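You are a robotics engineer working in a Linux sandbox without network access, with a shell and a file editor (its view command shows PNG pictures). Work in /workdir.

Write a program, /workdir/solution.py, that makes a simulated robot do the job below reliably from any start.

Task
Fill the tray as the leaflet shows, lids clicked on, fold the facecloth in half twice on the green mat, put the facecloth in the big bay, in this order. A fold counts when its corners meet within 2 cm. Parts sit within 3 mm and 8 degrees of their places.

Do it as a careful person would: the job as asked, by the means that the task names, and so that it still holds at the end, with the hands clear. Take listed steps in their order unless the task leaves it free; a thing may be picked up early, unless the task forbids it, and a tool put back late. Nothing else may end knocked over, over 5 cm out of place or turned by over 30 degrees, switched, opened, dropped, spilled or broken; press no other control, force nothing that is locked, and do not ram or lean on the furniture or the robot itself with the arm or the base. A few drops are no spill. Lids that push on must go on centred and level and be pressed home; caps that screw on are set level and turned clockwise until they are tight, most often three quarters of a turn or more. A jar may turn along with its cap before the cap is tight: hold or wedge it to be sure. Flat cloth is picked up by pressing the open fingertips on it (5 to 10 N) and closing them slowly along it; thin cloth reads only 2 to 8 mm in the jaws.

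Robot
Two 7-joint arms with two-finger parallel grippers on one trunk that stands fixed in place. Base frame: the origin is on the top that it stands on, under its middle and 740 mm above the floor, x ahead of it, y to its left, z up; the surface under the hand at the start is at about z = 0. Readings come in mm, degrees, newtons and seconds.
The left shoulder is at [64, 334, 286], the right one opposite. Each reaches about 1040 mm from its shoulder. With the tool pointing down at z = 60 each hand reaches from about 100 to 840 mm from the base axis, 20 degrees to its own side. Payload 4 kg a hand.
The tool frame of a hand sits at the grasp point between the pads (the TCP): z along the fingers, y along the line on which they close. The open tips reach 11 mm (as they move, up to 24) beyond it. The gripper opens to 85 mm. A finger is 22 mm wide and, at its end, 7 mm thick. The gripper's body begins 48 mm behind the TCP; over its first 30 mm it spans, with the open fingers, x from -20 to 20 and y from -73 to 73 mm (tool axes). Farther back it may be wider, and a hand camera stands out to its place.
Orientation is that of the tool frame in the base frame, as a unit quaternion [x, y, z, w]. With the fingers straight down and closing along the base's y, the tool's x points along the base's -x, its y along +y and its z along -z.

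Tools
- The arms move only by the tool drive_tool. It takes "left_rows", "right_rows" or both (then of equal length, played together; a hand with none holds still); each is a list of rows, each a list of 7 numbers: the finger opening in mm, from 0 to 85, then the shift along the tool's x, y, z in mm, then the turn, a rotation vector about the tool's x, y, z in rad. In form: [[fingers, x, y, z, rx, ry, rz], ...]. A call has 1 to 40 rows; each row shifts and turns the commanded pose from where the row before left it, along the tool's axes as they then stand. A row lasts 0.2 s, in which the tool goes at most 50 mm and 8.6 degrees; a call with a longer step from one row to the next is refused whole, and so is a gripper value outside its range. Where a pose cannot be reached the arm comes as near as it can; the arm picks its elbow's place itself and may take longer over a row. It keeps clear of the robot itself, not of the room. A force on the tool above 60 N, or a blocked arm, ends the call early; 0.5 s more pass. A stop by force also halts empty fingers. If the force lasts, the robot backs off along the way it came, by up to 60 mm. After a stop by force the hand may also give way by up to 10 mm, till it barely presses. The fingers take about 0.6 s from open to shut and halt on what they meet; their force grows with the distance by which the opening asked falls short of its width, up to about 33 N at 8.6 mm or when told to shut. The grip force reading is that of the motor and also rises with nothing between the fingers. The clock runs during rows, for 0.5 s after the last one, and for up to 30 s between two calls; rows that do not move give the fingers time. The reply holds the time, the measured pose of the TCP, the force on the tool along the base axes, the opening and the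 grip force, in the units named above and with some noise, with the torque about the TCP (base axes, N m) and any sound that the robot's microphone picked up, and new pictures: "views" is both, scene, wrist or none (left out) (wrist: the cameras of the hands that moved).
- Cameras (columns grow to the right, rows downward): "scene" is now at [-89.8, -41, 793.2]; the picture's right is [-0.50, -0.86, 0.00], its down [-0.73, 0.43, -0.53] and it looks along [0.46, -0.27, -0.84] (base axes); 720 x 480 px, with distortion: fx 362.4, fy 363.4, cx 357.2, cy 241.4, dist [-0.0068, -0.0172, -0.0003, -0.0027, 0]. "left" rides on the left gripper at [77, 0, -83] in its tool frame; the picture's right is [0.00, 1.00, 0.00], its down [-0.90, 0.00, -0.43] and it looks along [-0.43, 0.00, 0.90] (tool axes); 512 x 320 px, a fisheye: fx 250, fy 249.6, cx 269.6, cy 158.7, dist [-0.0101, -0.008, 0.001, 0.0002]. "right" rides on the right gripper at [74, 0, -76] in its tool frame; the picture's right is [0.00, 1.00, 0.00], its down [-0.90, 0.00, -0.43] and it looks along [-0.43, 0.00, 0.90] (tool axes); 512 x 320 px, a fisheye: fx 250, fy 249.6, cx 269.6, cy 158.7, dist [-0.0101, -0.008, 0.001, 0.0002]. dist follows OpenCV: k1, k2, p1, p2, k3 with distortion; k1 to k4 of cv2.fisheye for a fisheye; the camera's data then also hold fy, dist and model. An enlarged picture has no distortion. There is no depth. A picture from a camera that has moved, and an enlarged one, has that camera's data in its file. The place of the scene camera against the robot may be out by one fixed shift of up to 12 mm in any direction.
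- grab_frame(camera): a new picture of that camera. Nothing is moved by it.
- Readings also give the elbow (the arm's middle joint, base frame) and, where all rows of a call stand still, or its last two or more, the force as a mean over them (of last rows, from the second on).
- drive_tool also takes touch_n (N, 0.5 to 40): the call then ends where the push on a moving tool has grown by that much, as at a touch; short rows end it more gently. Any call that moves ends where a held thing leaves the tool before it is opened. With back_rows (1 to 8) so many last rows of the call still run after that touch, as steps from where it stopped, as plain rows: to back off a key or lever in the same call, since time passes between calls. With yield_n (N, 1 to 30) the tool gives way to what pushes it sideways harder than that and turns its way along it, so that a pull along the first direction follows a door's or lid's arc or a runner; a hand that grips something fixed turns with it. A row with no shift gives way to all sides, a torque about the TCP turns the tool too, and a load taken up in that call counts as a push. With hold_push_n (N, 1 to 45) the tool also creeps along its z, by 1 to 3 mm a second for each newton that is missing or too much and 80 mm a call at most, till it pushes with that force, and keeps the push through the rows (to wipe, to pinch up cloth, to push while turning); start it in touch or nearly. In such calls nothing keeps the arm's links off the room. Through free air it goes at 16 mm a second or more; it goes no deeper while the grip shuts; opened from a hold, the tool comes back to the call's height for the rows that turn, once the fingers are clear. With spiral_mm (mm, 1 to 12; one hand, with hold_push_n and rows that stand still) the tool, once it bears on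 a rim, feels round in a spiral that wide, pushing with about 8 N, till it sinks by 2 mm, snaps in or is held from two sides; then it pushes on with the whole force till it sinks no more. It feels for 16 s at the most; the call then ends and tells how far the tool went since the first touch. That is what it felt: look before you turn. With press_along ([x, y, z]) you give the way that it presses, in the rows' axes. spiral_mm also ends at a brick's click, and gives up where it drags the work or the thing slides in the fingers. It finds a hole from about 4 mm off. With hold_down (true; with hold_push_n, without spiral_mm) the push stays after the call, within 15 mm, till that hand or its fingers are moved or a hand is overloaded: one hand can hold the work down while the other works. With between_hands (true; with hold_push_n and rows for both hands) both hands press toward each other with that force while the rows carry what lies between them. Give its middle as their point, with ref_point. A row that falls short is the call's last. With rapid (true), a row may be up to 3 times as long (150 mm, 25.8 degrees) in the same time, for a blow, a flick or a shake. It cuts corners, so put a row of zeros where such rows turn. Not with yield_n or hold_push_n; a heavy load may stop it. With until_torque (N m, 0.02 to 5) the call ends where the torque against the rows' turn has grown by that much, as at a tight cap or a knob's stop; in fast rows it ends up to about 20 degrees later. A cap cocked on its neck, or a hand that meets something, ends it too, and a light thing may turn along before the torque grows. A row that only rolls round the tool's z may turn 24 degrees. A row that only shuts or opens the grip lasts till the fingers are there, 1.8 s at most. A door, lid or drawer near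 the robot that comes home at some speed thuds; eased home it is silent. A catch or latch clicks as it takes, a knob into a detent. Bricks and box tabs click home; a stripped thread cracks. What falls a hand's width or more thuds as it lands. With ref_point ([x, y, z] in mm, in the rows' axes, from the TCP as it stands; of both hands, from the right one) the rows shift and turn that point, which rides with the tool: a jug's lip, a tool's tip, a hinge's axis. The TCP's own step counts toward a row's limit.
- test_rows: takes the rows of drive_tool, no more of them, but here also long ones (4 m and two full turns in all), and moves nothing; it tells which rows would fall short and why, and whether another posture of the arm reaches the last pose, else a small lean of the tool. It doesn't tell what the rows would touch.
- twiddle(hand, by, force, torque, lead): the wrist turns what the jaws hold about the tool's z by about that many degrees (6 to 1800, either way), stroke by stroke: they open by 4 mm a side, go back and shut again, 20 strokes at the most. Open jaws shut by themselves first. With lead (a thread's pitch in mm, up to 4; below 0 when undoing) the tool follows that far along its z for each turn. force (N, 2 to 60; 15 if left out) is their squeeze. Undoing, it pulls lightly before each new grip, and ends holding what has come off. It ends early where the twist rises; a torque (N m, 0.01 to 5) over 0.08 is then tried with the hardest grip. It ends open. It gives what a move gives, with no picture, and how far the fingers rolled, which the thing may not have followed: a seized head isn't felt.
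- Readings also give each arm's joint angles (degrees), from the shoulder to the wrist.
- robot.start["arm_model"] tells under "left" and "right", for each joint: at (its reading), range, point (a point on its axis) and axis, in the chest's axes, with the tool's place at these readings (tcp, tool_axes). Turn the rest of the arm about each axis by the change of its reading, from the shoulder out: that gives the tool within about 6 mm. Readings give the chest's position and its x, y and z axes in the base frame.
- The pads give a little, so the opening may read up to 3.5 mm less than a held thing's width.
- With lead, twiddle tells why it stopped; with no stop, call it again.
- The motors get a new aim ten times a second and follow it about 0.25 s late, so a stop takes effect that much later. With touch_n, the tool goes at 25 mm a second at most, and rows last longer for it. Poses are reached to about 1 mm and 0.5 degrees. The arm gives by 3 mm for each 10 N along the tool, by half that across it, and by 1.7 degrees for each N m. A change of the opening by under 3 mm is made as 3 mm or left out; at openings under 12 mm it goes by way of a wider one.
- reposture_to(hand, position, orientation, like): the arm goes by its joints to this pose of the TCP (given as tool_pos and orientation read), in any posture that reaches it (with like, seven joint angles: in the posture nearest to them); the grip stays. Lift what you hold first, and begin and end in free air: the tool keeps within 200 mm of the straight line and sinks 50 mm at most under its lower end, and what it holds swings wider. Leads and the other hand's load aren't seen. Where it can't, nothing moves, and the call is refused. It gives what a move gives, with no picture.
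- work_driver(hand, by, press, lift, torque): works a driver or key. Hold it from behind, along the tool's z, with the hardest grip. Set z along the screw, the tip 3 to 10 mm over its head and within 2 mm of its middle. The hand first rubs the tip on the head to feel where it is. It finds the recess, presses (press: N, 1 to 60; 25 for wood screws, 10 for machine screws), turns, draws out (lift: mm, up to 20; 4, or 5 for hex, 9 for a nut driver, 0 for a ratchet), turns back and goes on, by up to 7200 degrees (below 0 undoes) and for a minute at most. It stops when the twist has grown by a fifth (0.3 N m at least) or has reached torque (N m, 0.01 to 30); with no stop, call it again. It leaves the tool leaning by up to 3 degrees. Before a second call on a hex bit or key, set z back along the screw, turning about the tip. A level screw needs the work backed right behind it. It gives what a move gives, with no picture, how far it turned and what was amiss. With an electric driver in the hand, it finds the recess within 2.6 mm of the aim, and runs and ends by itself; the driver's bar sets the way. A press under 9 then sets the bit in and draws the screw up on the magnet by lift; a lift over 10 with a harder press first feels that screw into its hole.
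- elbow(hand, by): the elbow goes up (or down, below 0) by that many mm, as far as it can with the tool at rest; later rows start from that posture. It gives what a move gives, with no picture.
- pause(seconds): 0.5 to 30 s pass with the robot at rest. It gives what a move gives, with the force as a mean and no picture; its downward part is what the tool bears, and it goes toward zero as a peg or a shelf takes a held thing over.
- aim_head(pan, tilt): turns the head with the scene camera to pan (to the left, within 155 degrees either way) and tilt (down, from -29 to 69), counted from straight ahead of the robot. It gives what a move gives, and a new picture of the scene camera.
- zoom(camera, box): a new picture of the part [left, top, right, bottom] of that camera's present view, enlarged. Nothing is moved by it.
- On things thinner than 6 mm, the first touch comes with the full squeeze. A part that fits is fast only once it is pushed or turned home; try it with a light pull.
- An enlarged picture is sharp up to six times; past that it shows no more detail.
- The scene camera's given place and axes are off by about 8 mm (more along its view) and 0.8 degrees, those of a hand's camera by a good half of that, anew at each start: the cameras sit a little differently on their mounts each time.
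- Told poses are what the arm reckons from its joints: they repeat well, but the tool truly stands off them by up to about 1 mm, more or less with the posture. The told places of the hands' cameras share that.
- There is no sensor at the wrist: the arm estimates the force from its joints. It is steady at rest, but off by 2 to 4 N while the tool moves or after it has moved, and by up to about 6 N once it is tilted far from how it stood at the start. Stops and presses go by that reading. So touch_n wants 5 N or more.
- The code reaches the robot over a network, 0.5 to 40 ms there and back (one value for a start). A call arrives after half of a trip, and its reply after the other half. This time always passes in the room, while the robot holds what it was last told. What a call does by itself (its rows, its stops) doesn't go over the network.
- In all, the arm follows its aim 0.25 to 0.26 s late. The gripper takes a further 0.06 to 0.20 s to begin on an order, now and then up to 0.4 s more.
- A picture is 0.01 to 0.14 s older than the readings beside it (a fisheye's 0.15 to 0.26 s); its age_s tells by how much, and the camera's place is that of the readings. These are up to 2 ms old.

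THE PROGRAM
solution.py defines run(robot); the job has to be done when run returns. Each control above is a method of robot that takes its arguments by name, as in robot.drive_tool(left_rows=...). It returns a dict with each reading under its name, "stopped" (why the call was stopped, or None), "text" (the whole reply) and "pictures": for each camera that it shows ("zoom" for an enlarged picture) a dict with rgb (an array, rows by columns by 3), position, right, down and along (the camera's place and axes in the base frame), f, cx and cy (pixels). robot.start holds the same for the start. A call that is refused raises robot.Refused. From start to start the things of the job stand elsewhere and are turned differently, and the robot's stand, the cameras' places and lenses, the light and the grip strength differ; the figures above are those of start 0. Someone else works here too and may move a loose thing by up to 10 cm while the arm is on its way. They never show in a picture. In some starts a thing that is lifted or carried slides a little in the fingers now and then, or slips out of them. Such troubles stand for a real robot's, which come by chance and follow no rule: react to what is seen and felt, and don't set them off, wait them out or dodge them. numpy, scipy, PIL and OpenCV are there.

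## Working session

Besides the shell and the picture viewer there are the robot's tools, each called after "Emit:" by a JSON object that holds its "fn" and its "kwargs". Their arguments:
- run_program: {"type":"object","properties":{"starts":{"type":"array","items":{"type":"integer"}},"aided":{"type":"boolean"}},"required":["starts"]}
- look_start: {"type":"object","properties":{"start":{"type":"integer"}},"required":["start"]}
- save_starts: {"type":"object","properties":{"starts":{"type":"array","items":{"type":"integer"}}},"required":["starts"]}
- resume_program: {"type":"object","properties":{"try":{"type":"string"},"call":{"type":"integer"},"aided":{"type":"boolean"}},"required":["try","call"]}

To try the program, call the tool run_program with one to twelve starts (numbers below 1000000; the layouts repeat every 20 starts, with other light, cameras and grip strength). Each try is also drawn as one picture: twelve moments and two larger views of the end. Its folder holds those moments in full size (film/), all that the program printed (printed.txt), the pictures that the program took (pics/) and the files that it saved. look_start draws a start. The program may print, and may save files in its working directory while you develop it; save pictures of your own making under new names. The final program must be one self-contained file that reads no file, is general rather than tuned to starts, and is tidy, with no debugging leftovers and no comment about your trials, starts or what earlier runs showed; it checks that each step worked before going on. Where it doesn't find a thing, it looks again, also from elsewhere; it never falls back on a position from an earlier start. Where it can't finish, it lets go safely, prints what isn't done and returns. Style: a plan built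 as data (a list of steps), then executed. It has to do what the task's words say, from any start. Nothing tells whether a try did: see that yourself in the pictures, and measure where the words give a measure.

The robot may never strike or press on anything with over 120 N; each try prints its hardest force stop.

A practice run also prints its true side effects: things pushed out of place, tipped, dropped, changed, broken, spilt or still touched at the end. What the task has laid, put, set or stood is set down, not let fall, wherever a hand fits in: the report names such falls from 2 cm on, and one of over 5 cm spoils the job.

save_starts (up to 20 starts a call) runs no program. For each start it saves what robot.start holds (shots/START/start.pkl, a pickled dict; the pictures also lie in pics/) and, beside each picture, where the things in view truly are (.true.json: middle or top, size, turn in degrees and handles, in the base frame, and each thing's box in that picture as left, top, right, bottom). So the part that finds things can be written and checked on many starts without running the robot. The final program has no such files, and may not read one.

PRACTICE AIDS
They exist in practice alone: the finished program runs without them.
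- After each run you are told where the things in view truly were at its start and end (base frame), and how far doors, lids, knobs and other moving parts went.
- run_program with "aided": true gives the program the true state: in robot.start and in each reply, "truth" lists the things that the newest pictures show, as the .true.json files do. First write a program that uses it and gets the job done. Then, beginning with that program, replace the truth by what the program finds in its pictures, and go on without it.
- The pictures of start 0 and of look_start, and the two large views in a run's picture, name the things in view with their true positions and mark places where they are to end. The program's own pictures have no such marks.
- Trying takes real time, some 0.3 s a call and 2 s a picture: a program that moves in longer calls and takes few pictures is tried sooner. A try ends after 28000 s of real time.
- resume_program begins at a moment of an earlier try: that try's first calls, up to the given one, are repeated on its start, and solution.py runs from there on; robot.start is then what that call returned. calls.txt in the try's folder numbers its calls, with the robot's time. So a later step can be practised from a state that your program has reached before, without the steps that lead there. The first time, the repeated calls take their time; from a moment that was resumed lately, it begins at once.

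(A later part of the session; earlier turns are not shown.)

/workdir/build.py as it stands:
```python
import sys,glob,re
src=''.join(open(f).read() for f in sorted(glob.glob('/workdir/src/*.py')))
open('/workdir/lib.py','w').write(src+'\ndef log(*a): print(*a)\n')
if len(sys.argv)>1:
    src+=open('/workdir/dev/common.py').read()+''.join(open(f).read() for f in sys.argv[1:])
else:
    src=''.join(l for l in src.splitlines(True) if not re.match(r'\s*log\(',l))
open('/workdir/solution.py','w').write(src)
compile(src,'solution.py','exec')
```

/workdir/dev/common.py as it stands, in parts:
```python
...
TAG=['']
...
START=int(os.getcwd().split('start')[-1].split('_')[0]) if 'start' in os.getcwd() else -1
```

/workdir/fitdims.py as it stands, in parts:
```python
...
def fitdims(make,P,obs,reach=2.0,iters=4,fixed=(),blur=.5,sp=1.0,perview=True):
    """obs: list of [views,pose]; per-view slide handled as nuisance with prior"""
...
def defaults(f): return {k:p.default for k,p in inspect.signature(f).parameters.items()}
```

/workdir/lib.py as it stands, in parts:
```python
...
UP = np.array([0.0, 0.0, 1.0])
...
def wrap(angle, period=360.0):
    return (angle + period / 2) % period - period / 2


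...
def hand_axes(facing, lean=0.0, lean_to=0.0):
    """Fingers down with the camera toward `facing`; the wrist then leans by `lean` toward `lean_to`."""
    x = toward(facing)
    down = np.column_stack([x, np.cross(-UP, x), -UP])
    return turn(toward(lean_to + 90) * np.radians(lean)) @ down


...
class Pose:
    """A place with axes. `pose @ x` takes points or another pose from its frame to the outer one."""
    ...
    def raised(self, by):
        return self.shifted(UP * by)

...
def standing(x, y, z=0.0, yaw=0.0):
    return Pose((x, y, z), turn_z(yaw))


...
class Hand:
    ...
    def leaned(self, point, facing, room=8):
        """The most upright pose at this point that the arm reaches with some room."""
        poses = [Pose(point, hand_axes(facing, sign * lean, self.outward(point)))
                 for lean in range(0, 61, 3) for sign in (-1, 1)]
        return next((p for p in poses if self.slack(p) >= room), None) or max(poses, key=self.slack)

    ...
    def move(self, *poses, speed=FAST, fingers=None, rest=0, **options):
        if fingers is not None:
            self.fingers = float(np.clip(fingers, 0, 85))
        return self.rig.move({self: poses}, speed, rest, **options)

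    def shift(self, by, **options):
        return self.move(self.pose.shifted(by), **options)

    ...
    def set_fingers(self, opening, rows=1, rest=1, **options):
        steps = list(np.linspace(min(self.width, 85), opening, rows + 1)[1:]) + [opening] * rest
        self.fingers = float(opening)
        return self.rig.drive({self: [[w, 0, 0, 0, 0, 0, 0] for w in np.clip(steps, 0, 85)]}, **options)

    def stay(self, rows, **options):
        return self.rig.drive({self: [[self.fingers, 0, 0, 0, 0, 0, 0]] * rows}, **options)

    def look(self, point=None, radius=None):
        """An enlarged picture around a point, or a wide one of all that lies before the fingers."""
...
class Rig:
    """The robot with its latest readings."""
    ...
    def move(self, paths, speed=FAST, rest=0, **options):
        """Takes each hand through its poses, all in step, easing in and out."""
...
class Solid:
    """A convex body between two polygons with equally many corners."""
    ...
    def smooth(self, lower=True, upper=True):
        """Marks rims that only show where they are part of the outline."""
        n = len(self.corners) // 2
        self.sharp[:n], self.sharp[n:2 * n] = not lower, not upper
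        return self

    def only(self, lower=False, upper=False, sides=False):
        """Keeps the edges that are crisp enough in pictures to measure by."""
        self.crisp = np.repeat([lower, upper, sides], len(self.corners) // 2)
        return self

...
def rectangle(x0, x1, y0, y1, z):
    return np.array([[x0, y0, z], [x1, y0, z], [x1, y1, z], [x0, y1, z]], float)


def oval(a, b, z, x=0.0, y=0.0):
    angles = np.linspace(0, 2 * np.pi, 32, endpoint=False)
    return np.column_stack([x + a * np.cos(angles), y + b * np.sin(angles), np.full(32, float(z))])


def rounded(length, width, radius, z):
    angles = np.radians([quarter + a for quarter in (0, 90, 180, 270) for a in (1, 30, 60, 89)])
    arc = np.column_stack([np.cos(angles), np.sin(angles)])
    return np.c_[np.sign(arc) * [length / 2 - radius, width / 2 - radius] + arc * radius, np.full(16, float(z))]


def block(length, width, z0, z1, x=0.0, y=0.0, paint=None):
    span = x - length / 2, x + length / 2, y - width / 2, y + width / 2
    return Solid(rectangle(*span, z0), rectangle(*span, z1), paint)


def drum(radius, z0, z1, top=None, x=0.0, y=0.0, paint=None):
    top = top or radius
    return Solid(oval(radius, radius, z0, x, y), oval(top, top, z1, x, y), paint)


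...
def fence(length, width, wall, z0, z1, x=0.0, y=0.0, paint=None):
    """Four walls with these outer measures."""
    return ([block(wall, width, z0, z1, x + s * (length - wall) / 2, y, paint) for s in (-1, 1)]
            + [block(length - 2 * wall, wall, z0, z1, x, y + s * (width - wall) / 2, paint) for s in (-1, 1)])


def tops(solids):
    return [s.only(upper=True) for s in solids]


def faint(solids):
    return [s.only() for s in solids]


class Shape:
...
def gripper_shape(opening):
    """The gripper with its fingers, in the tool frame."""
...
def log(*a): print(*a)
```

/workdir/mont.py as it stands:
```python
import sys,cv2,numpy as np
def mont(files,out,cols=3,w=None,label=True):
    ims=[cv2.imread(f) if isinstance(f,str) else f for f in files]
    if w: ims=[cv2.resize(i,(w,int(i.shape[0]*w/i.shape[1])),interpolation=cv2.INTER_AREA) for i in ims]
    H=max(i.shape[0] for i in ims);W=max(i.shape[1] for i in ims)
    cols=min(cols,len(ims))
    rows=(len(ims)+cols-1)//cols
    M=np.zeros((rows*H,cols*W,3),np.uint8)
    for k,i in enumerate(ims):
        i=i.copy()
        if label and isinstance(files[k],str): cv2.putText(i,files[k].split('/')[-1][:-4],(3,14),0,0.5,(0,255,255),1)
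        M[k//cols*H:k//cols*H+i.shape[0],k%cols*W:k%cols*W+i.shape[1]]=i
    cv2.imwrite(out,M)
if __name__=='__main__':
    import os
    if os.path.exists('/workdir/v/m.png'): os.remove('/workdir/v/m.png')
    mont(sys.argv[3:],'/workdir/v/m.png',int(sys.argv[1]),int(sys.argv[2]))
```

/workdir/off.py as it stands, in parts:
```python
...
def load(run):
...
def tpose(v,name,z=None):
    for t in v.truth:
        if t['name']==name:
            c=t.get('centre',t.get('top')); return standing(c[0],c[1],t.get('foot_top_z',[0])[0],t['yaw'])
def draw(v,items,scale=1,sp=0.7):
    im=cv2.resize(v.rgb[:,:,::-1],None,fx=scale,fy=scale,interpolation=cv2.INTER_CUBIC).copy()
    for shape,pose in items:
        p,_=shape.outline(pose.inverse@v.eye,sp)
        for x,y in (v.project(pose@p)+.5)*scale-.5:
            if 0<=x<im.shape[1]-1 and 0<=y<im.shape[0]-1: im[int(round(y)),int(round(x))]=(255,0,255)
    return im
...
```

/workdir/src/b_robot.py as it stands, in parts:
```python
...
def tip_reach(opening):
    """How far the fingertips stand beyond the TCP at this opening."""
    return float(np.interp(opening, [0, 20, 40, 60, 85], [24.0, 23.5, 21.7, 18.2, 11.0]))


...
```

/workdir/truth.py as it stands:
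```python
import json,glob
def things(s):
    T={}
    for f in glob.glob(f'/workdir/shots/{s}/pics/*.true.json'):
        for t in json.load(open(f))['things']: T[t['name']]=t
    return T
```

```bash
cd /workdir && ls v; cat > dev/e5.py <<'E'
def run(robot):
    import sys; sys.path.insert(0,'/workdir'); import truth as T
    rig=Rig(robot); h=rig.right
    t=T.things(START%20)['wash set leaflet']; L=standing(*t['centre'][:2],0,t['yaw'])
    h.move(h.leaned((450,-520,330),t['yaw']+90),rest=1)
    for x in (160,80):
        pose=Pose(L@[x,-130,300],hand_axes(t['yaw']+90,65,t['yaw']-90))
        h.move(pose,rest=2); h.look()
        h.look(L@[x+8,40,200],45)
    h.move(h.leaned((400,-484,300),-45),rest=1)
    for w in (85,70,55,40,25,12,0):
        h.set_fingers(w,rest=3); TAG[0]='fingers'; h.look(h.pose@[0,0,10],75); log(w,h.width)
    h.move(h.leaned((444,-440,60),-45),rest=1)
    for w in (0,20,40,60,70,85):
        h.set_fingers(w,rest=2)
        h.shift(-UP*50,speed=15,touch_n=5); h.stay(3); log(w,h.width,h.pose.at,h.force)
        h.shift(-UP*2,speed=15); h.stay(3); log(w,h.width,h.pose.at,h.force)
        h.shift(UP*10); h.stay(3); log('  free',h.force)
E
python3 build.py dev/e5.py
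```

```text
all0.png
all1.png
m.png
```

Emit:
{"fn": "run_program", "kwargs": {"starts": [2], "aided": true}}

```text
start 2: the program ran to its end; ended at 79 s after 65 calls; force stops 0; side effects: none; picture: runs/007_start2/film.png
truly, at the start (base frame, mm): soap case middle [435.0, -702.0, 10.0], turned -146.0 degrees; soap bar middle [595.0, -874.0, 12.0], turned -51.0 degrees; pocket comb middle [631.0, -599.0, 25.0], turned 48.0 degrees; toothbrush middle [572.0, -666.0, 68.0], turned -42.0 degrees; toothpaste tube middle [609.0, -502.0, 45.0], turned -21.0 degrees; balm stick middle [707.0, -724.0, 26.0], turned 53.0 degrees; soap case lid middle [552.0, -564.0, 11.0], turned -145.0 degrees; toothbrush cap middle [698.0, -651.0, 32.0], turned 70.0 degrees; balm cap middle [490.0, -610.0, 11.0], turned 170.0 degrees; facecloth middle [112.0, -214.0, 21.0], its own corners [[109.0, -142.0, 18.0], [152.0, -211.0, 2.0], [170.0, -147.0, 3.0], [-18.0, -282.0, 5.0]], 24% lying open; green mat top [173.0, -251.0, 0.0], turned -45.0 degrees; big bay top [444.0, -440.0, 8.0], turned -45.0 degrees; tray middle [400.0, -484.0, 17.0], turned -45.0 degrees; wash set leaflet middle [668.0, -296.0, 133.0], turned -46.0 degrees; brush holder middle [613.0, -619.0, 15.0], turned -42.0 degrees
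truly, at the end (base frame, mm): soap case middle [435.0, -702.0, 10.0], turned -146.0 degrees; soap bar middle [595.0, -874.0, 12.0], turned -51.0 degrees; pocket comb middle [631.0, -599.0, 25.0], turned 48.0 degrees; toothbrush middle [572.0, -666.0, 68.0], turned -42.0 degrees; toothpaste tube middle [609.0, -502.0, 45.0], turned -21.0 degrees; balm stick middle [707.0, -724.0, 26.0], turned 53.0 degrees; soap case lid middle [552.0, -564.0, 11.0], turned -145.0 degrees; toothbrush cap middle [698.0, -651.0, 32.0], turned 70.0 degrees; balm cap middle [490.0, -610.0, 11.0], turned 170.0 degrees; facecloth middle [112.0, -214.0, 21.0], its own corners [[109.0, -142.0, 18.0], [152.0, -211.0, 2.0], [170.0, -147.0, 3.0], [-18.0, -282.0, 5.0]], 24% lying open; green mat top [173.0, -251.0, 0.0], turned -45.0 degrees; big bay top [444.0, -440.0, 8.0], turned -45.0 degrees; tray middle [400.0, -484.0, 17.0], turned -45.0 degrees; brush holder middle [613.0, -619.0, 15.0], turned -42.0 degrees; wash set leaflet middle [668.0, -296.0, 133.0], turned -46.0 degrees
```

```bash
cd /workdir && cat runs/007_start2/log.txt; python3 - <<'E'
from off import *
V=load('007_start2')
mont([v.rgb[:,:,::-1] for v in V[:4]]+[draw(v,[(gripper_shape(round(v.opening)),v.tool)]) for v in (V[4],V[6],V[8],V[10])],'v/m.png',4,480)
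E
```

```text
85 85.1
70 70.0
55 55.2
40 40.0
25 25.3
12 12.1
0 0.0
  # 25 stopped in row 12 (right hand) : the force on the tool changed by as much as was asked; the commanded pose now lies on the row's line, as far along as the tool got
0 0.0 [ 442.9 -440.1   32. ] [0.3 0.7 3.1]
0 0.0 [ 442.8 -440.    32. ] [-1.   1.1  7.5]
  free [1.1 0.5 0. ]
  # 32 stopped in row 5 (right hand) : the force on the tool changed by as much as was asked; the commanded pose now lies on the row's line, as far along as the tool got
20 20.0 [ 443.2 -439.9   32.4] [-1.7  1.2  1.2]
20 20.0 [ 443.2 -439.9   32.4] [-3.   1.4  5.4]
  free [-0.1  0.1 -1.2]
  # 39 stopped in row 5 (right hand) : the force on the tool changed by as much as was asked; the commanded pose now lies on the row's line, as far along as the tool got
40 40.0 [ 443.3 -440.1   30.7] [ 0.3 -0.4  2.6]
40 40.0 [ 443.3 -440.    30.5] [-0.7 -0.2  6.5]
  free [ 0.1  1.3 -0.5]
  # 46 stopped in row 6 (right hand) : the force on the tool changed by as much as was asked; the commanded pose now lies on the row's line, as far along as the tool got
60 60.1 [ 443.1 -440.6   27.2] [-1.4  0.1  1.4]
60 60.1 [ 443.3 -440.5   26.9] [-1.6  0.1  5.7]
  free [2.  1.  0.2]
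  # 53 stopped in row 6 (right hand) : the force on the tool changed by as much as was asked; the commanded pose now lies on the row's line, as far along as the tool got
70 70.0 [ 443.3 -440.6   24.6] [-0.6  0.7  1. ]
70 70.0 [ 443.6 -440.3   24.3] [-0.3  2.7  3.1]
  free [ 0.9 -1.3 -1.2]
  # 60 stopped in row 7 (right hand) : the force on the tool changed by as much as was asked; the commanded pose now lies on the row's line, as far along as the tool got
85 84.7 [ 443.5 -440.    19.2] [0.  0.2 1.5]
85 85.1 [ 443.4 -440.3   18.8] [-1.3  1.9  5. ]
  free [ 1.   1.4 -0.3]
```

View /workdir/v/m.png

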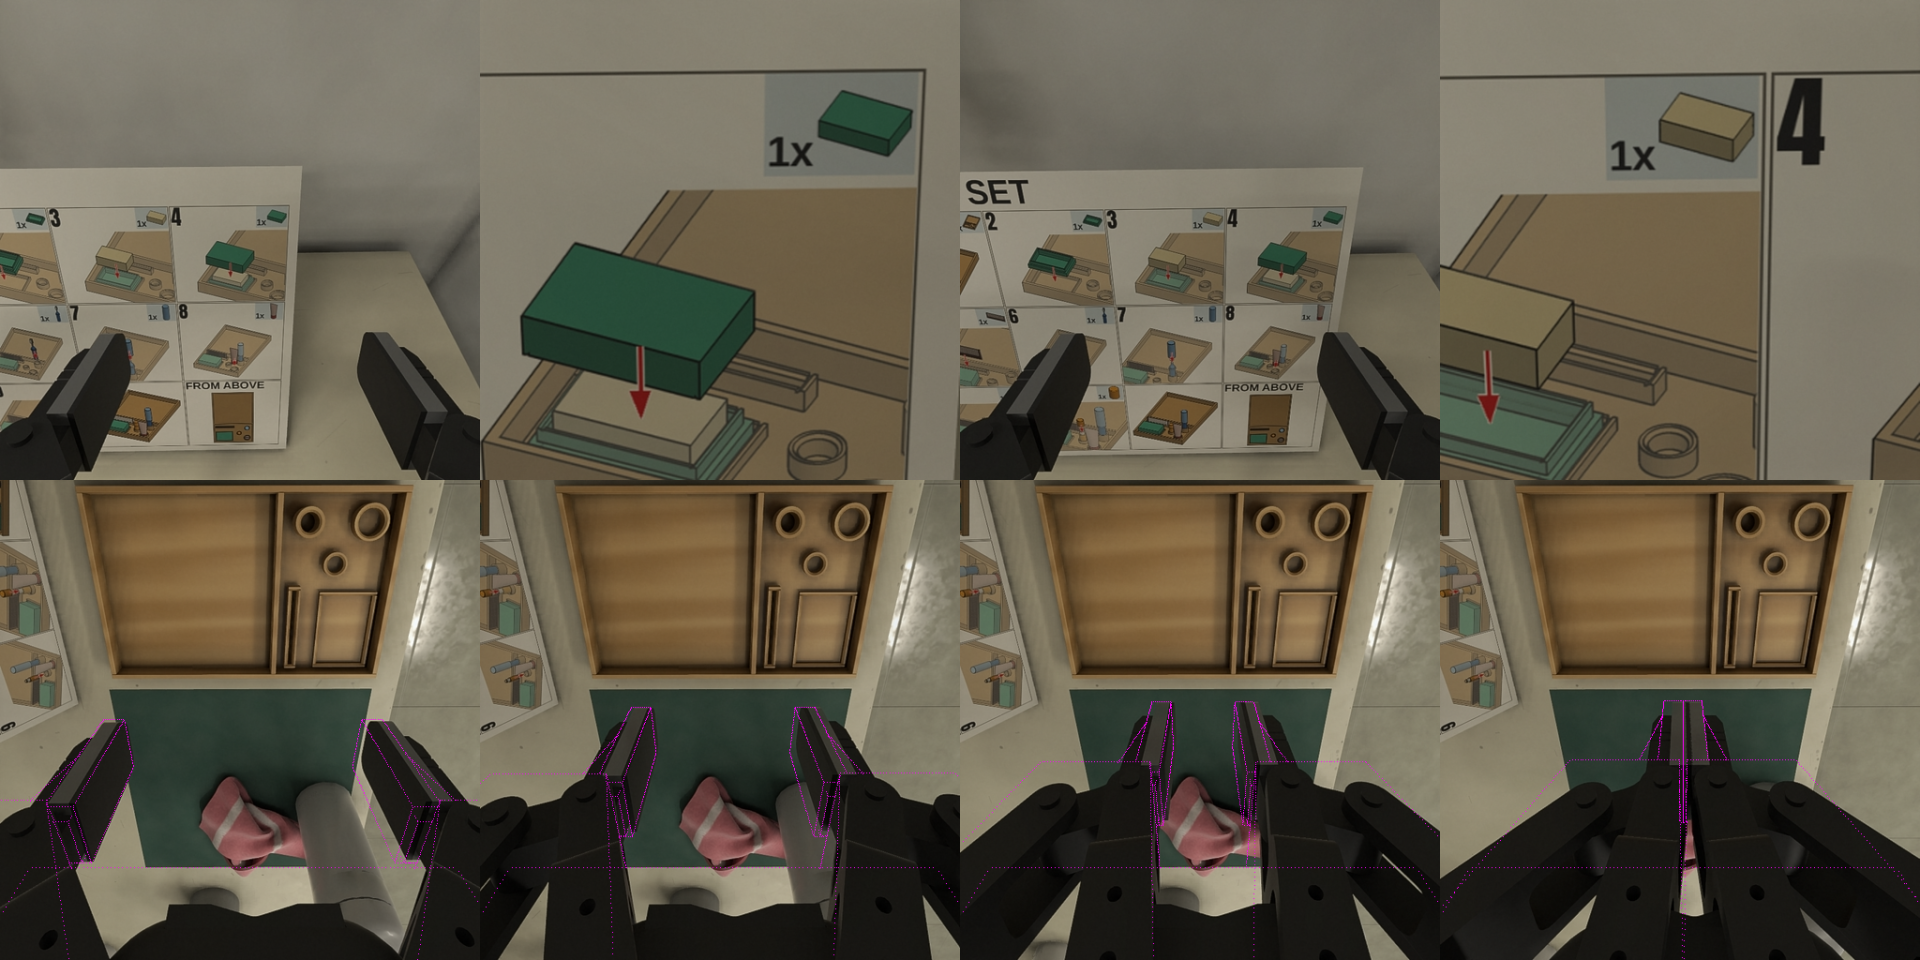

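```bash
cd /workdir && sed -i 's/\[0, 20, 40, 60, 85\], \[24.0, 23.5, 21.7, 18.2, 11.0\]/[0, 20, 40, 60, 70, 85], [24.0, 24.1, 22.5, 19.0, 16.4, 11.0]/' src/b_robot.py && cat > dev/e5.py <<'E'
def run(robot):
    import sys; sys.path.insert(0,'/workdir'); import truth as T
    rig=Rig(robot); h=rig.right
    t=T.things(START%20)['wash set leaflet']; L=standing(*t['centre'][:2],0,t['yaw'])
    h.move(h.leaned((450,-520,330),t['yaw']+90),rest=1)
    pose=Pose(L@[50,-130,200],hand_axes(t['yaw']+90,65,t['yaw']-90))
    h.move(pose.raised(100),pose,rest=2); v=h.look()
    for x,y,z in ((-52,-12,120),(52,-12,120),(155,-12,120),(-155,-68,42),(-52,-68,42),(52,-68,42),(155,-68,42)):
        h.look(L@[x,y,z],52)
E
python3 build.py dev/e5.py
```

```text
(no output)
```

Emit:
{"fn": "run_program", "kwargs": {"starts": [2], "aided": true}}

```text
start 2: the program ran to its end; ended at 12 s after 10 calls; force stops 0; side effects: none; picture: runs/008_start2/film.png
truly, at the start (base frame, mm): soap case middle [435.0, -702.0, 10.0], turned -146.0 degrees; soap bar middle [595.0, -874.0, 12.0], turned -51.0 degrees; pocket comb middle [631.0, -599.0, 25.0], turned 48.0 degrees; toothbrush middle [572.0, -666.0, 68.0], turned -42.0 degrees; toothpaste tube middle [609.0, -502.0, 45.0], turned -21.0 degrees; balm stick middle [707.0, -724.0, 26.0], turned 53.0 degrees; soap case lid middle [552.0, -564.0, 11.0], turned -145.0 degrees; toothbrush cap middle [698.0, -651.0, 32.0], turned 70.0 degrees; balm cap middle [490.0, -610.0, 11.0], turned 170.0 degrees; facecloth middle [112.0, -214.0, 21.0], its own corners [[109.0, -142.0, 18.0], [152.0, -211.0, 2.0], [170.0, -147.0, 3.0], [-18.0, -282.0, 5.0]], 24% lying open; green mat top [173.0, -251.0, 0.0], turned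 -45.0 degrees; big bay top [444.0, -440.0, 8.0], turned -45.0 degrees; tray middle [400.0, -484.0, 17.0], turned -45.0 degrees; wash set leaflet middle [668.0, -296.0, 133.0], turned -46.0 degrees; brush holder middle [613.0, -619.0, 15.0], turned -42.0 degrees
truly, at the end (base frame, mm): soap case middle [435.0, -702.0, 10.0], turned -146.0 degrees; soap bar middle [595.0, -874.0, 12.0], turned -51.0 degrees; pocket comb middle [631.0, -599.0, 25.0], turned 48.0 degrees; toothbrush middle [572.0, -666.0, 68.0], turned -42.0 degrees; toothpaste tube middle [609.0, -502.0, 45.0], turned -21.0 degrees; balm stick middle [707.0, -724.0, 26.0], turned 53.0 degrees; soap case lid middle [552.0, -564.0, 11.0], turned -145.0 degrees; toothbrush cap middle [698.0, -651.0, 32.0], turned 70.0 degrees; balm cap middle [490.0, -610.0, 11.0], turned 170.0 degrees; facecloth middle [112.0, -214.0, 21.0], its own corners [[109.0, -142.0, 18.0], [152.0, -211.0, 2.0], [170.0, -147.0, 3.0], [-18.0, -282.0, 5.0]], 24% lying open; green mat top [173.0, -251.0, 0.0], turned -45.0 degrees; big bay top [444.0, -440.0, 8.0], turned -45.0 degrees; wash set leaflet middle [668.0, -296.0, 133.0], turned -46.0 degrees; brush holder middle [613.0, -619.0, 15.0], turned -42.0 degrees; tray middle [400.0, -484.0, 17.0], turned -45.0 degrees
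```

```bash
cd /workdir && python3 mont.py 4 500 runs/008_start2/pics/*zoom.png
```

```text
(no output)
```

View /workdir/v/m.png

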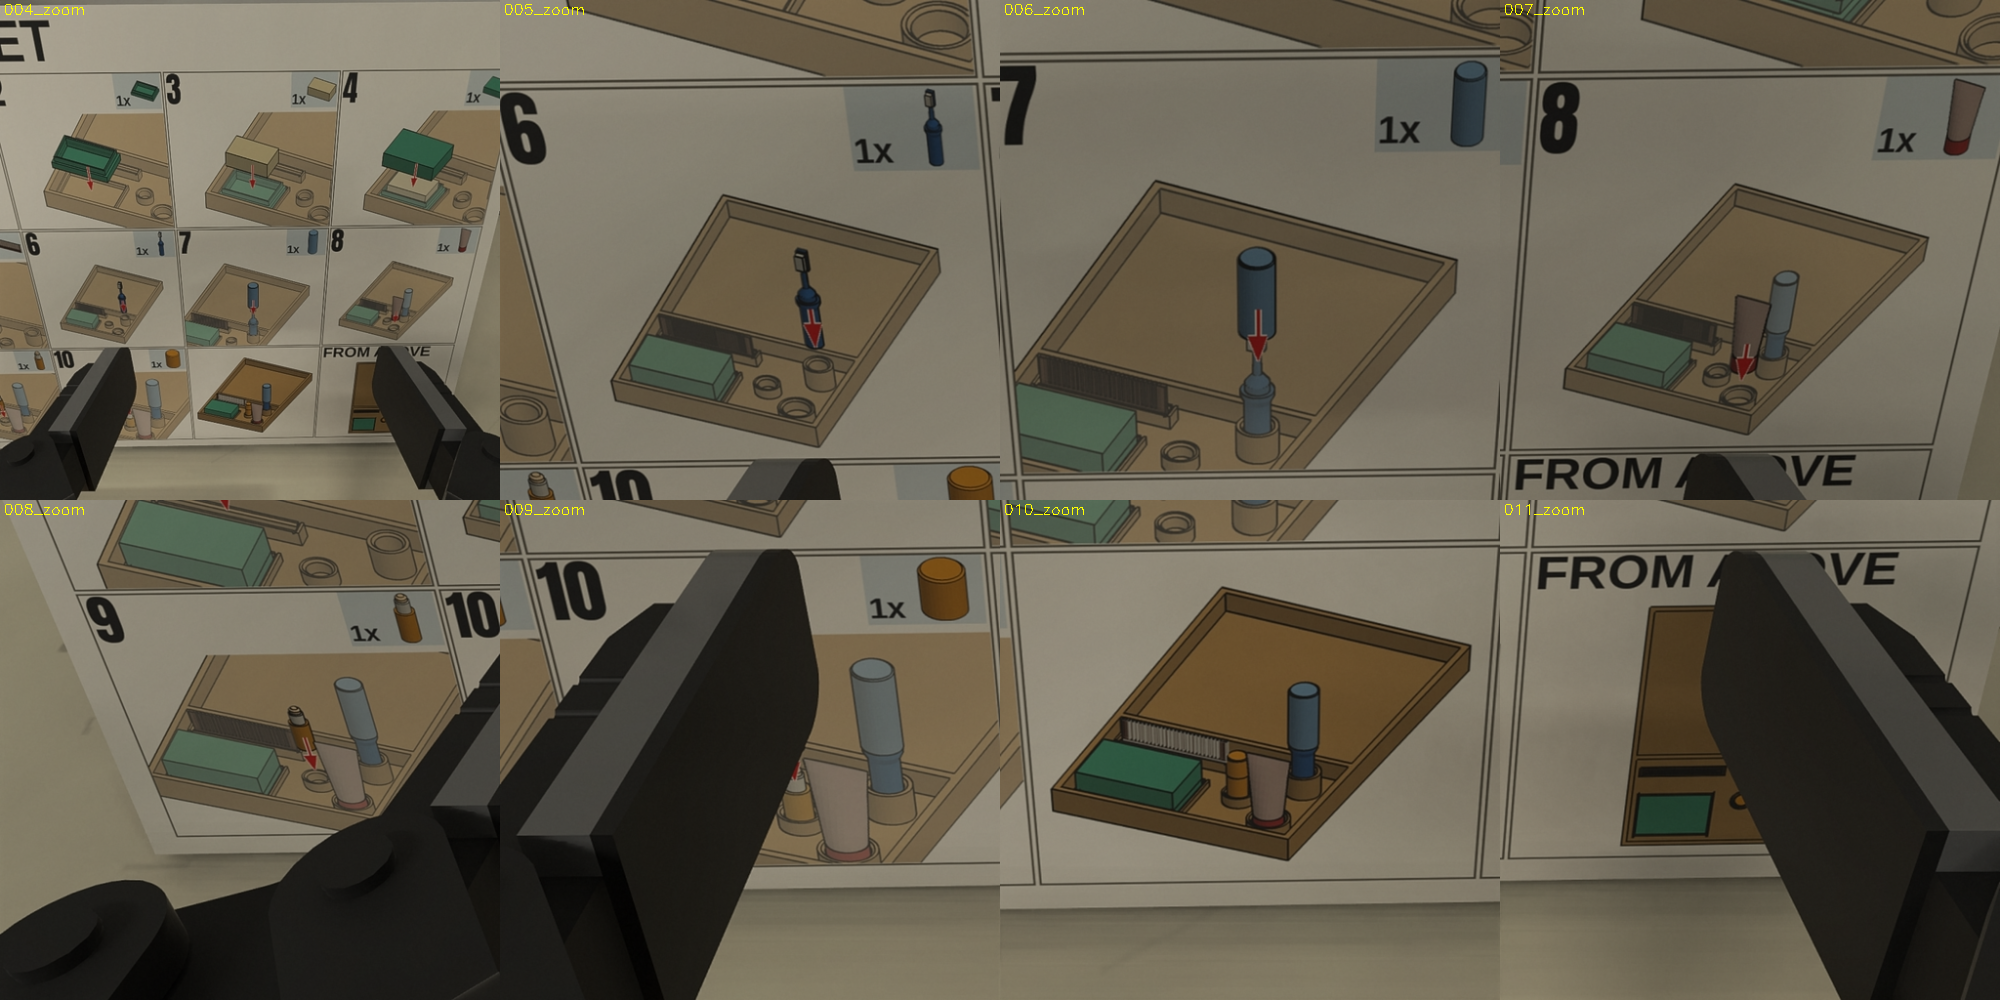

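```bash
cd /workdir && cat > t4.py <<'E'
from fitdims import *
M=pickle.load(open('mounts.pkl','rb'))
def case(L=85,W=57,hb=11,l=78,w=50,wall=2,h=19): return Shape(block(L,W,0,hb),*tops(fence(l,w,wall,hb,h)))
def lid(L=85,W=57,h=22,c=.8): return Shape(block(L,W,0,h-c).smooth(False,True),Solid(rectangle(-L/2,L/2,-W/2,W/2,h-c),rectangle(c-L/2,L/2-c,c-W/2,W/2-c,h)).smooth())
def soap(L=67,W=39,h=23,r=4):
    R=lambda i,z:rounded(L-2*i*r,W-2*i*r,r*(1.01-i),z)
    lv=[R(.7,0),R(.25,.33*r),R(0,r*.9),R(0,h-r*.9),R(.25,h-.33*r),R(.7,h)]
    return Shape(*[Solid(a,b).smooth() for a,b in zip(lv,lv[1:])])
def cap(r=12,h=64,c=1): return Shape(drum(r,0,h-c).smooth(),drum(r,h-c,h,r-c).smooth(True,False))
def bcap(r=9,h=22,c=1): return cap(r,h,c)
def stick(r=8.5,h=33,r2=6.7,h2=46,r3=5.5,h3=50): return Shape(drum(r,0,h),drum(r2,h,h2),drum(r3,h2,h3),drum(r3,h3,52,3))
def tube(r=13,h=16,r2=13.3,a=19.5,b=.8,H=90): return Shape(drum(r,0,h),Solid(oval(r2,r2,h),oval(a,b,H)))
def brush(r=9,h=52,rc=11.5,hc=55,rs=9.5,hs=63,hn=72,rn=3,hh=95,hx=9,hy=4.5,y0=2,bx=7,by=7,b0=98,b1=116,H=119):
    return Shape(drum(r,22,h).only(sides=True),drum(rc,h,hc),drum(rs,hc,hs).smooth(),drum(rs,hs,hn,rn).smooth(),drum(rn,hn,hh).smooth(),block(hx,hy,hh,H,y=y0),block(bx,by,b0,b1,y=y0-(hy+by)/2))
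def holder(L=44,W=170,h=8,sy=27,sl=100,sw=14,sh=20,ry=-62,ro=14.5,rh=30): return Shape(block(L,W,0,h),block(sw,sl,h,sh,y=sy).only(upper=True),drum(ro,h,rh,y=ry).only(upper=True,sides=True),*faint([block(4,90,8,42,y=27),drum(10,8,70,y=-62)]))
def comb(L=90,W=4,h=34): return Shape(block(L,W,12,h).only(upper=True,sides=True))
parts={'soap case':case,'soap case lid':lid,'soap bar':soap,'toothbrush cap':cap,'balm cap':bcap,'balm stick':stick,'toothpaste tube':tube,'toothbrush':brush,'brush holder':holder,'pocket comb':comb}
VV={s:load(f'006_start{s}') for s in (2,5,8,9,14)}
for s,V in VV.items(): V[0].mount[:]=M[s]
ims=[]
for n,f in parts.items():
    if len(sys.argv)>1 and n not in sys.argv[1:]: continue
    obs=[]
    for s,V in VV.items():
        vs=[v for v in V if v.tag==n or n=='brush holder' and v.tag in('pocket comb','toothbrush')]
        obs.append([vs,tpose(vs[0],n)])
    T=[o[1] for o in obs]
    P=defaults(f); print(n)
    P=fitdims(f,P,obs,3,3,blur=1,fixed=('H',)); P=fitdims(f,P,obs,2,4,blur=.4,fixed=('H',))
    print('  ',np.array([[*(o[1].at-t.at)[:2],wrap(o[1].yaw-t.yaw)] for o,t in zip(obs,T)]).ravel())
    ims+=[draw(v,[(f(**P),obs[0][1])]) for v in obs[0][0][:2 if n in('toothbrush','soap case') else 1]]
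mont(ims,'v/m.png',4,500)
E
python3 t4.py
```

```text
soap case
0.633 {'L': 84.35, 'W': 56.48, 'hb': 11.33, 'l': 78.07, 'w': 50.25, 'wall': 2.17, 'h': 19.16}
0.529 {'L': 84.43, 'W': 56.5, 'hb': 11.42, 'l': 78.01, 'w': 50.16, 'wall': 1.96, 'h': 19.38}
   [ 0.23  0.28 -0.28 -0.86 -1.86  0.73  1.26  0.1   0.12  0.21 -0.64  0.47 -0.   -0.02  0.32]
soap case lid
0.673 {'L': 84.3, 'W': 56.47, 'h': 22.33, 'c': 0.45}
0.57 {'L': 84.22, 'W': 56.46, 'h': 22.38, 'c': 0.4}
   [ 0.25  0.35  0.43 -1.46 -0.87  0.14  1.13 -0.18 -0.05  0.18 -0.7   0.38 -0.68  0.44 -0.2 ]
soap bar
0.482 {'L': 66.62, 'W': 38.6, 'h': 23.4, 'r': 4.13}
0.388 {'L': 66.69, 'W': 38.6, 'h': 23.78, 'r': 4.64}
   [-0.34  0.13  0.29 -1.36 -1.7   0.08  0.85 -0.15 -0.17  0.54 -0.63  0.62 -0.2   0.46  0.48]
toothbrush cap
0.633 {'r': 11.85, 'h': 64.22, 'c': 0.2}
0.52 {'r': 11.89, 'h': 64.12, 'c': 0.01}
   [ 0.23  0.52  2.7  -1.61 -0.49 -1.21  0.89  0.12  1.07  0.37 -0.96  3.33  0.04  1.15 -0.72]
balm cap
0.74 {'r': 8.85, 'h': 21.71, 'c': 0.19}
0.637 {'r': 8.87, 'h': 21.21, 'c': -0.08}
   [-0.49  0.16 -0.03 -1.26  0.15  0.55  1.06 -0.18 -1.18  0.88 -1.25  0.44 -0.32  0.44  1.94]
balm stick
0.59 {'r': 8.35, 'h': 33.81, 'r2': 6.23, 'h2': 46.78, 'r3': 5.29, 'h3': 49.34}
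0.488 {'r': 8.39, 'h': 33.58, 'r2': 6.29, 'h2': 46.3, 'r3': 5.12, 'h3': 49.33}
   [-1.65 -1.57  6.22 -1.51 -1.02 -2.36  0.38 -0.44 -2.38 -0.22 -1.14  4.6  -0.61  0.08  5.57]
toothpaste tube
0.7 {'r': 12.55, 'h': 20.69, 'r2': 12.95, 'a': 19.28, 'b': 0.59, 'H': 90}
0.588 {'r': 12.52, 'h': 20.57, 'r2': 12.9, 'a': 19.35, 'b': 0.63, 'H': 90}
   [-0.14  0.46 -0.01 -1.14 -1.7   0.63  0.75 -0.11  0.18  1.11 -0.88  0.09  0.06  0.42  0.66]
toothbrush
0.62 {'r': 9.06, 'h': 58.23, 'rc': 11.29, 'hc': 58.44, 'rs': 10.6, 'hs': 63.15, 'hn': 74.16, 'rn': 2.64, 'hh': 96.9, 'hx': 8.92, 'hy': 3.32, 'y0': 1.37, 'bx': 8.21, 'by': 6.27, 'b0': 99.6, 'b1': 117.0, 'H': 119}
0.508 {'r': 9.13, 'h': 59.67, 'rc': 11.34, 'hc': 59.51, 'rs': 10.88, 'hs': 62.49, 'hn': 76.86, 'rn': 2.62, 'hh': 96.89, 'hx': 8.8, 'hy': 3.54, 'y0': 1.41, 'bx': 8.29, 'by': 6.15, 'b0': 99.59, 'b1': 117.1, 'H': 119}
   [-0.42  0.7  -3.86 -1.46 -1.76 -6.27  1.13  0.09 -1.6   0.31 -1.4  -4.31 -0.38  0.63 -1.67]
brush holder
0.471 {'L': 43.38, 'W': 168.88, 'h': 8.81, 'sy': 29.58, 'sl': 100.58, 'sw': 17.86, 'sh': 18.51, 'ry': -61.57, 'ro': 16.52, 'rh': 30.1}
0.409 {'L': 43.37, 'W': 168.77, 'h': 8.86, 'sy': 29.59, 'sl': 100.83, 'sw': 18.23, 'sh': 18.78, 'ry': -62.05, 'ro': 16.88, 'rh': 30.17}
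   [ 0.36  0.12  0.28 -1.47 -0.66  0.4   0.95  0.33  0.2   0.64 -0.43  0.23  0.88  0.47  0.47]
pocket comb
0.485 {'L': 89.16, 'W': 3.46, 'h': 34.63}
0.393 {'L': 88.59, 'W': 3.1, 'h': 35.8}
   [-0.08 -0.77 -0.03 -1.74 -2.47  0.43  0.12 -1.15  0.13  0.04 -2.43  0.01  0.4  -0.18  0.41]
```

View /workdir/v/m.png

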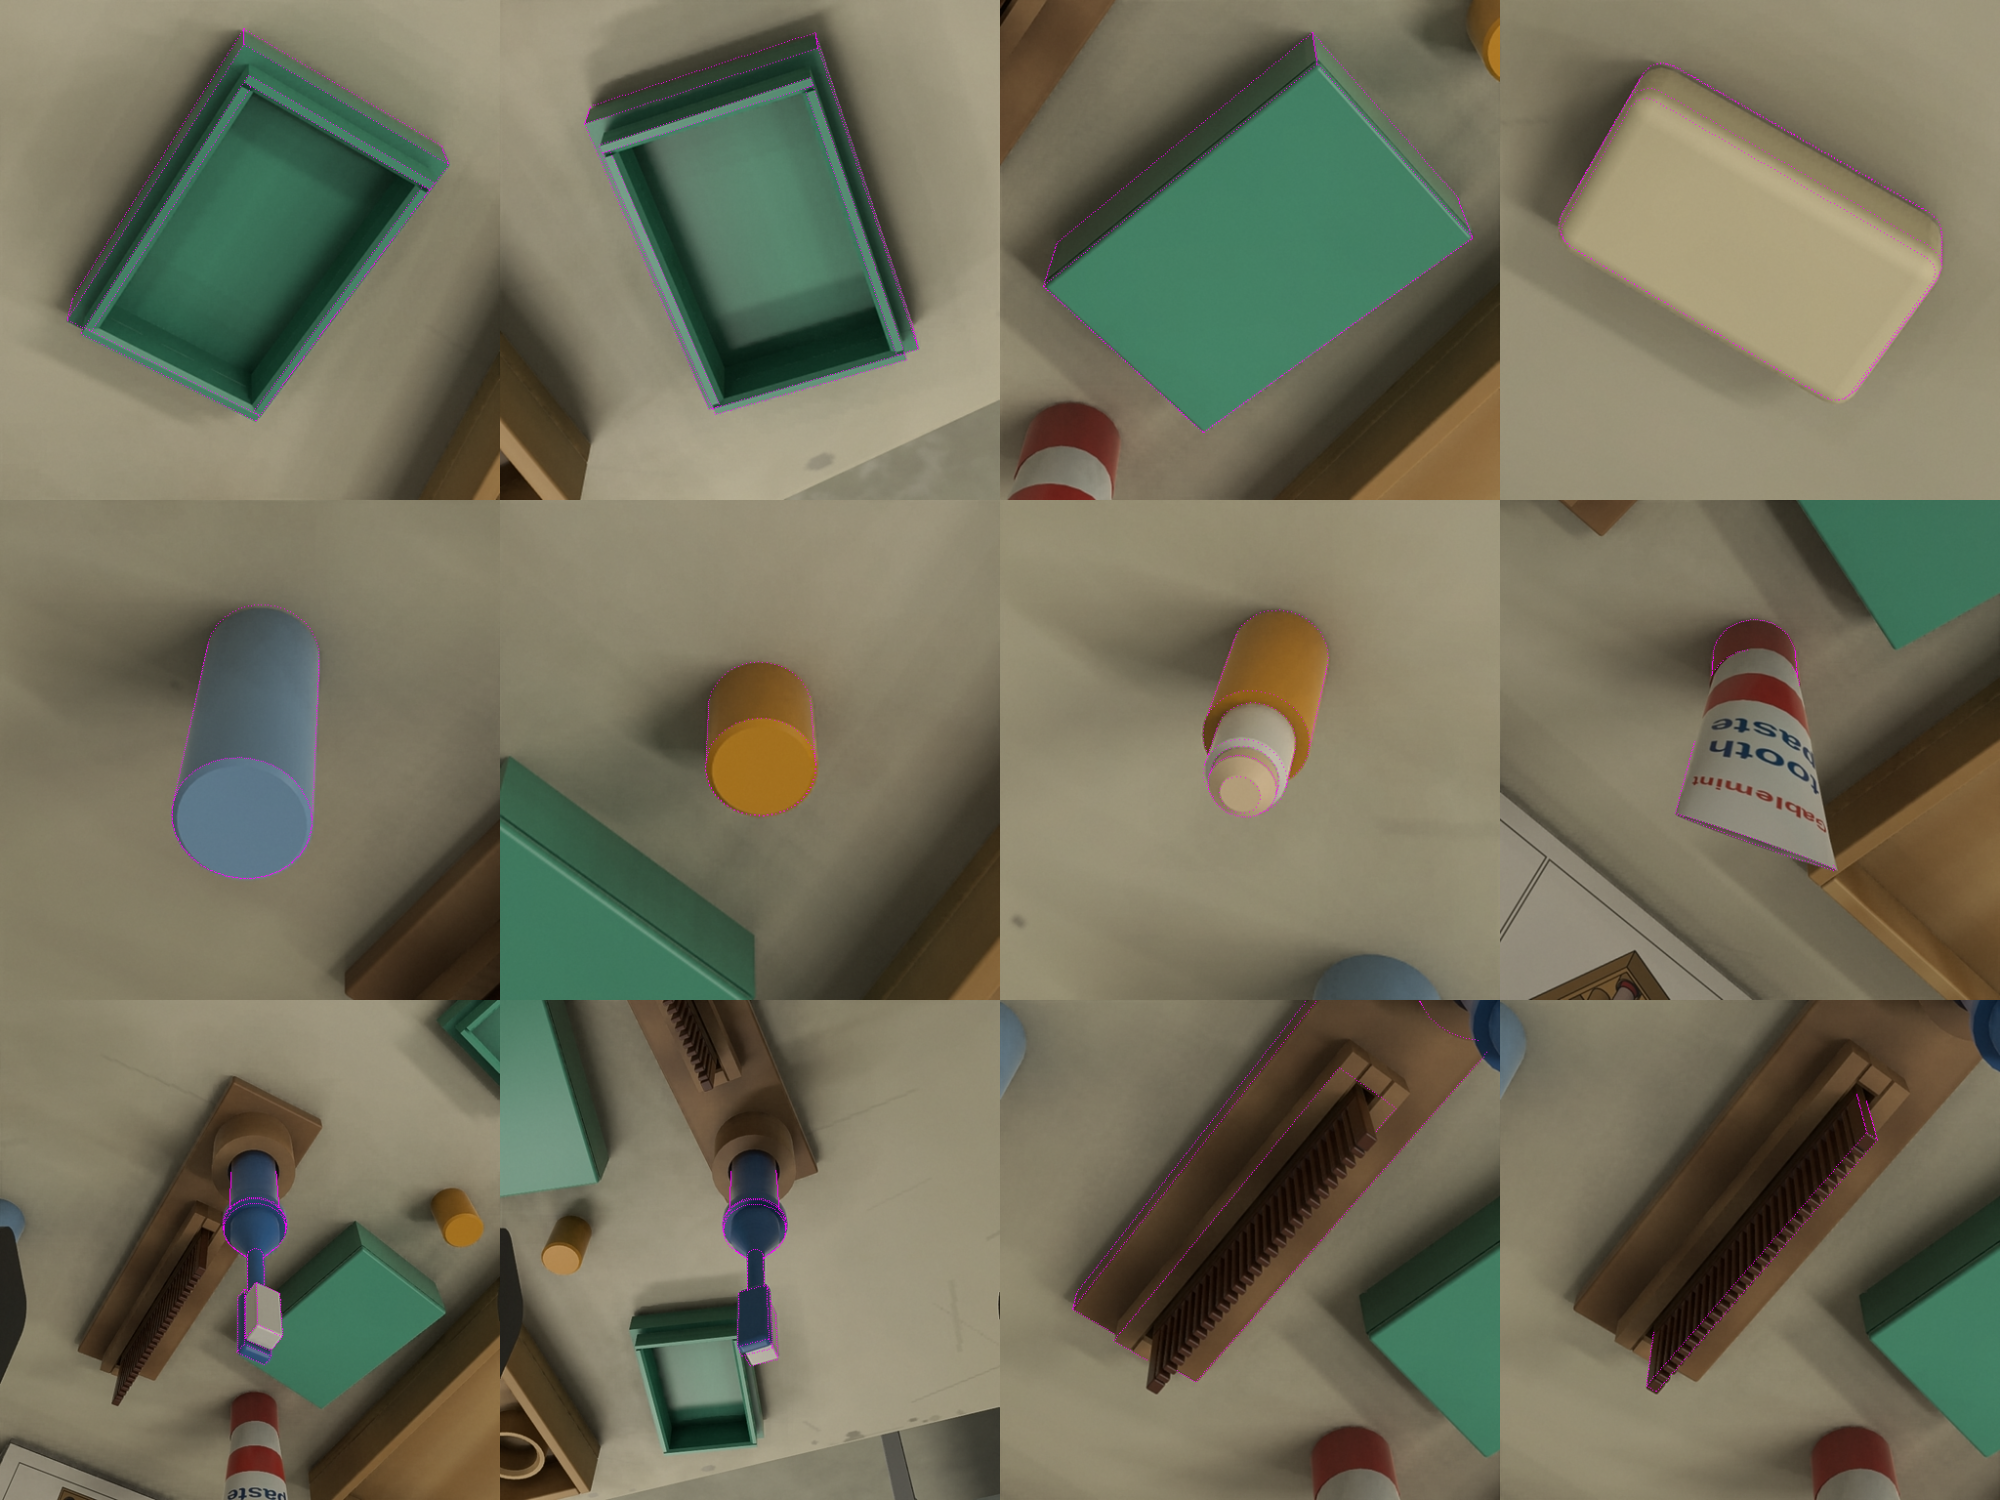

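```bash
cd /workdir
python3 - <<'E'
from off import *
from truth import things
for n in things(0):
    if 'centre' in things(0)[n]: print(n.ljust(16),sorted(int(np.hypot(things(s)[n]['centre'][0]-60,things(s)[n]['centre'][1]+330)) for s in range(20) if n in things(s)))
ims=[]
for s in (1,5,8,9,14):
    V=load(f'006_start{s}'); ims+=[V[0].rgb[:,:,::-1],V[3].rgb[:,:,::-1]]
mont(ims,'v/m.png',5,400)
mont([f'shots/{s}/pics/000_right.png' for s in range(20)],'v/m2.png',5,400)
E
```

```text
soap case        [516, 516, 528, 528, 528, 535, 535, 540, 540, 558, 558, 574, 596, 596, 715, 716, 722, 734, 749, 771]
soap bar         [510, 511, 518, 527, 527, 534, 538, 539, 539, 550, 554, 581, 621, 639, 642, 716, 720, 762, 762, 780]
pocket comb      [626, 631, 635, 635, 636, 638, 641, 644, 644, 644, 644, 644, 658, 661, 665, 666, 668, 672, 675, 684]
toothbrush       [605, 607, 609, 612, 612, 613, 617, 617, 617, 618, 618, 619, 620, 622, 630, 630, 631, 641, 644, 646]
toothpaste tube  [523, 562, 575, 578, 594, 617, 622, 644, 688, 690, 701, 712, 731, 736, 737, 738, 745, 747, 766, 771]
balm stick       [419, 501, 504, 540, 549, 581, 610, 620, 650, 652, 663, 673, 680, 683, 688, 698, 713, 722, 725, 757]
soap case lid    [529, 544, 544, 550, 551, 551, 562, 577, 585, 587, 587, 592, 596, 608, 708, 716, 747, 752, 769, 776]
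toothbrush cap   [485, 492, 493, 518, 540, 542, 548, 584, 601, 632, 659, 668, 675, 678, 681, 708, 709, 714, 716, 748]
balm cap         [476, 507, 513, 520, 531, 538, 549, 561, 566, 579, 630, 655, 658, 674, 692, 707, 718, 719, 731, 754]
facecloth        [123, 127, 151, 153, 161, 165, 171, 172, 172, 172, 173, 173, 175, 176, 183, 185, 185, 190, 199, 211]
tray             [373, 373, 373, 373, 373, 373, 373, 373, 373, 373, 373, 373, 373, 373, 373, 373, 373, 373, 373]
brush holder     [623, 625, 626, 626, 635, 635, 649, 652, 655, 657, 661, 663, 671]
wash set leaflet [489, 529, 532, 536, 553, 556, 563, 573, 578, 580, 581, 593, 599, 600, 608, 609, 612, 615, 616, 622]
```

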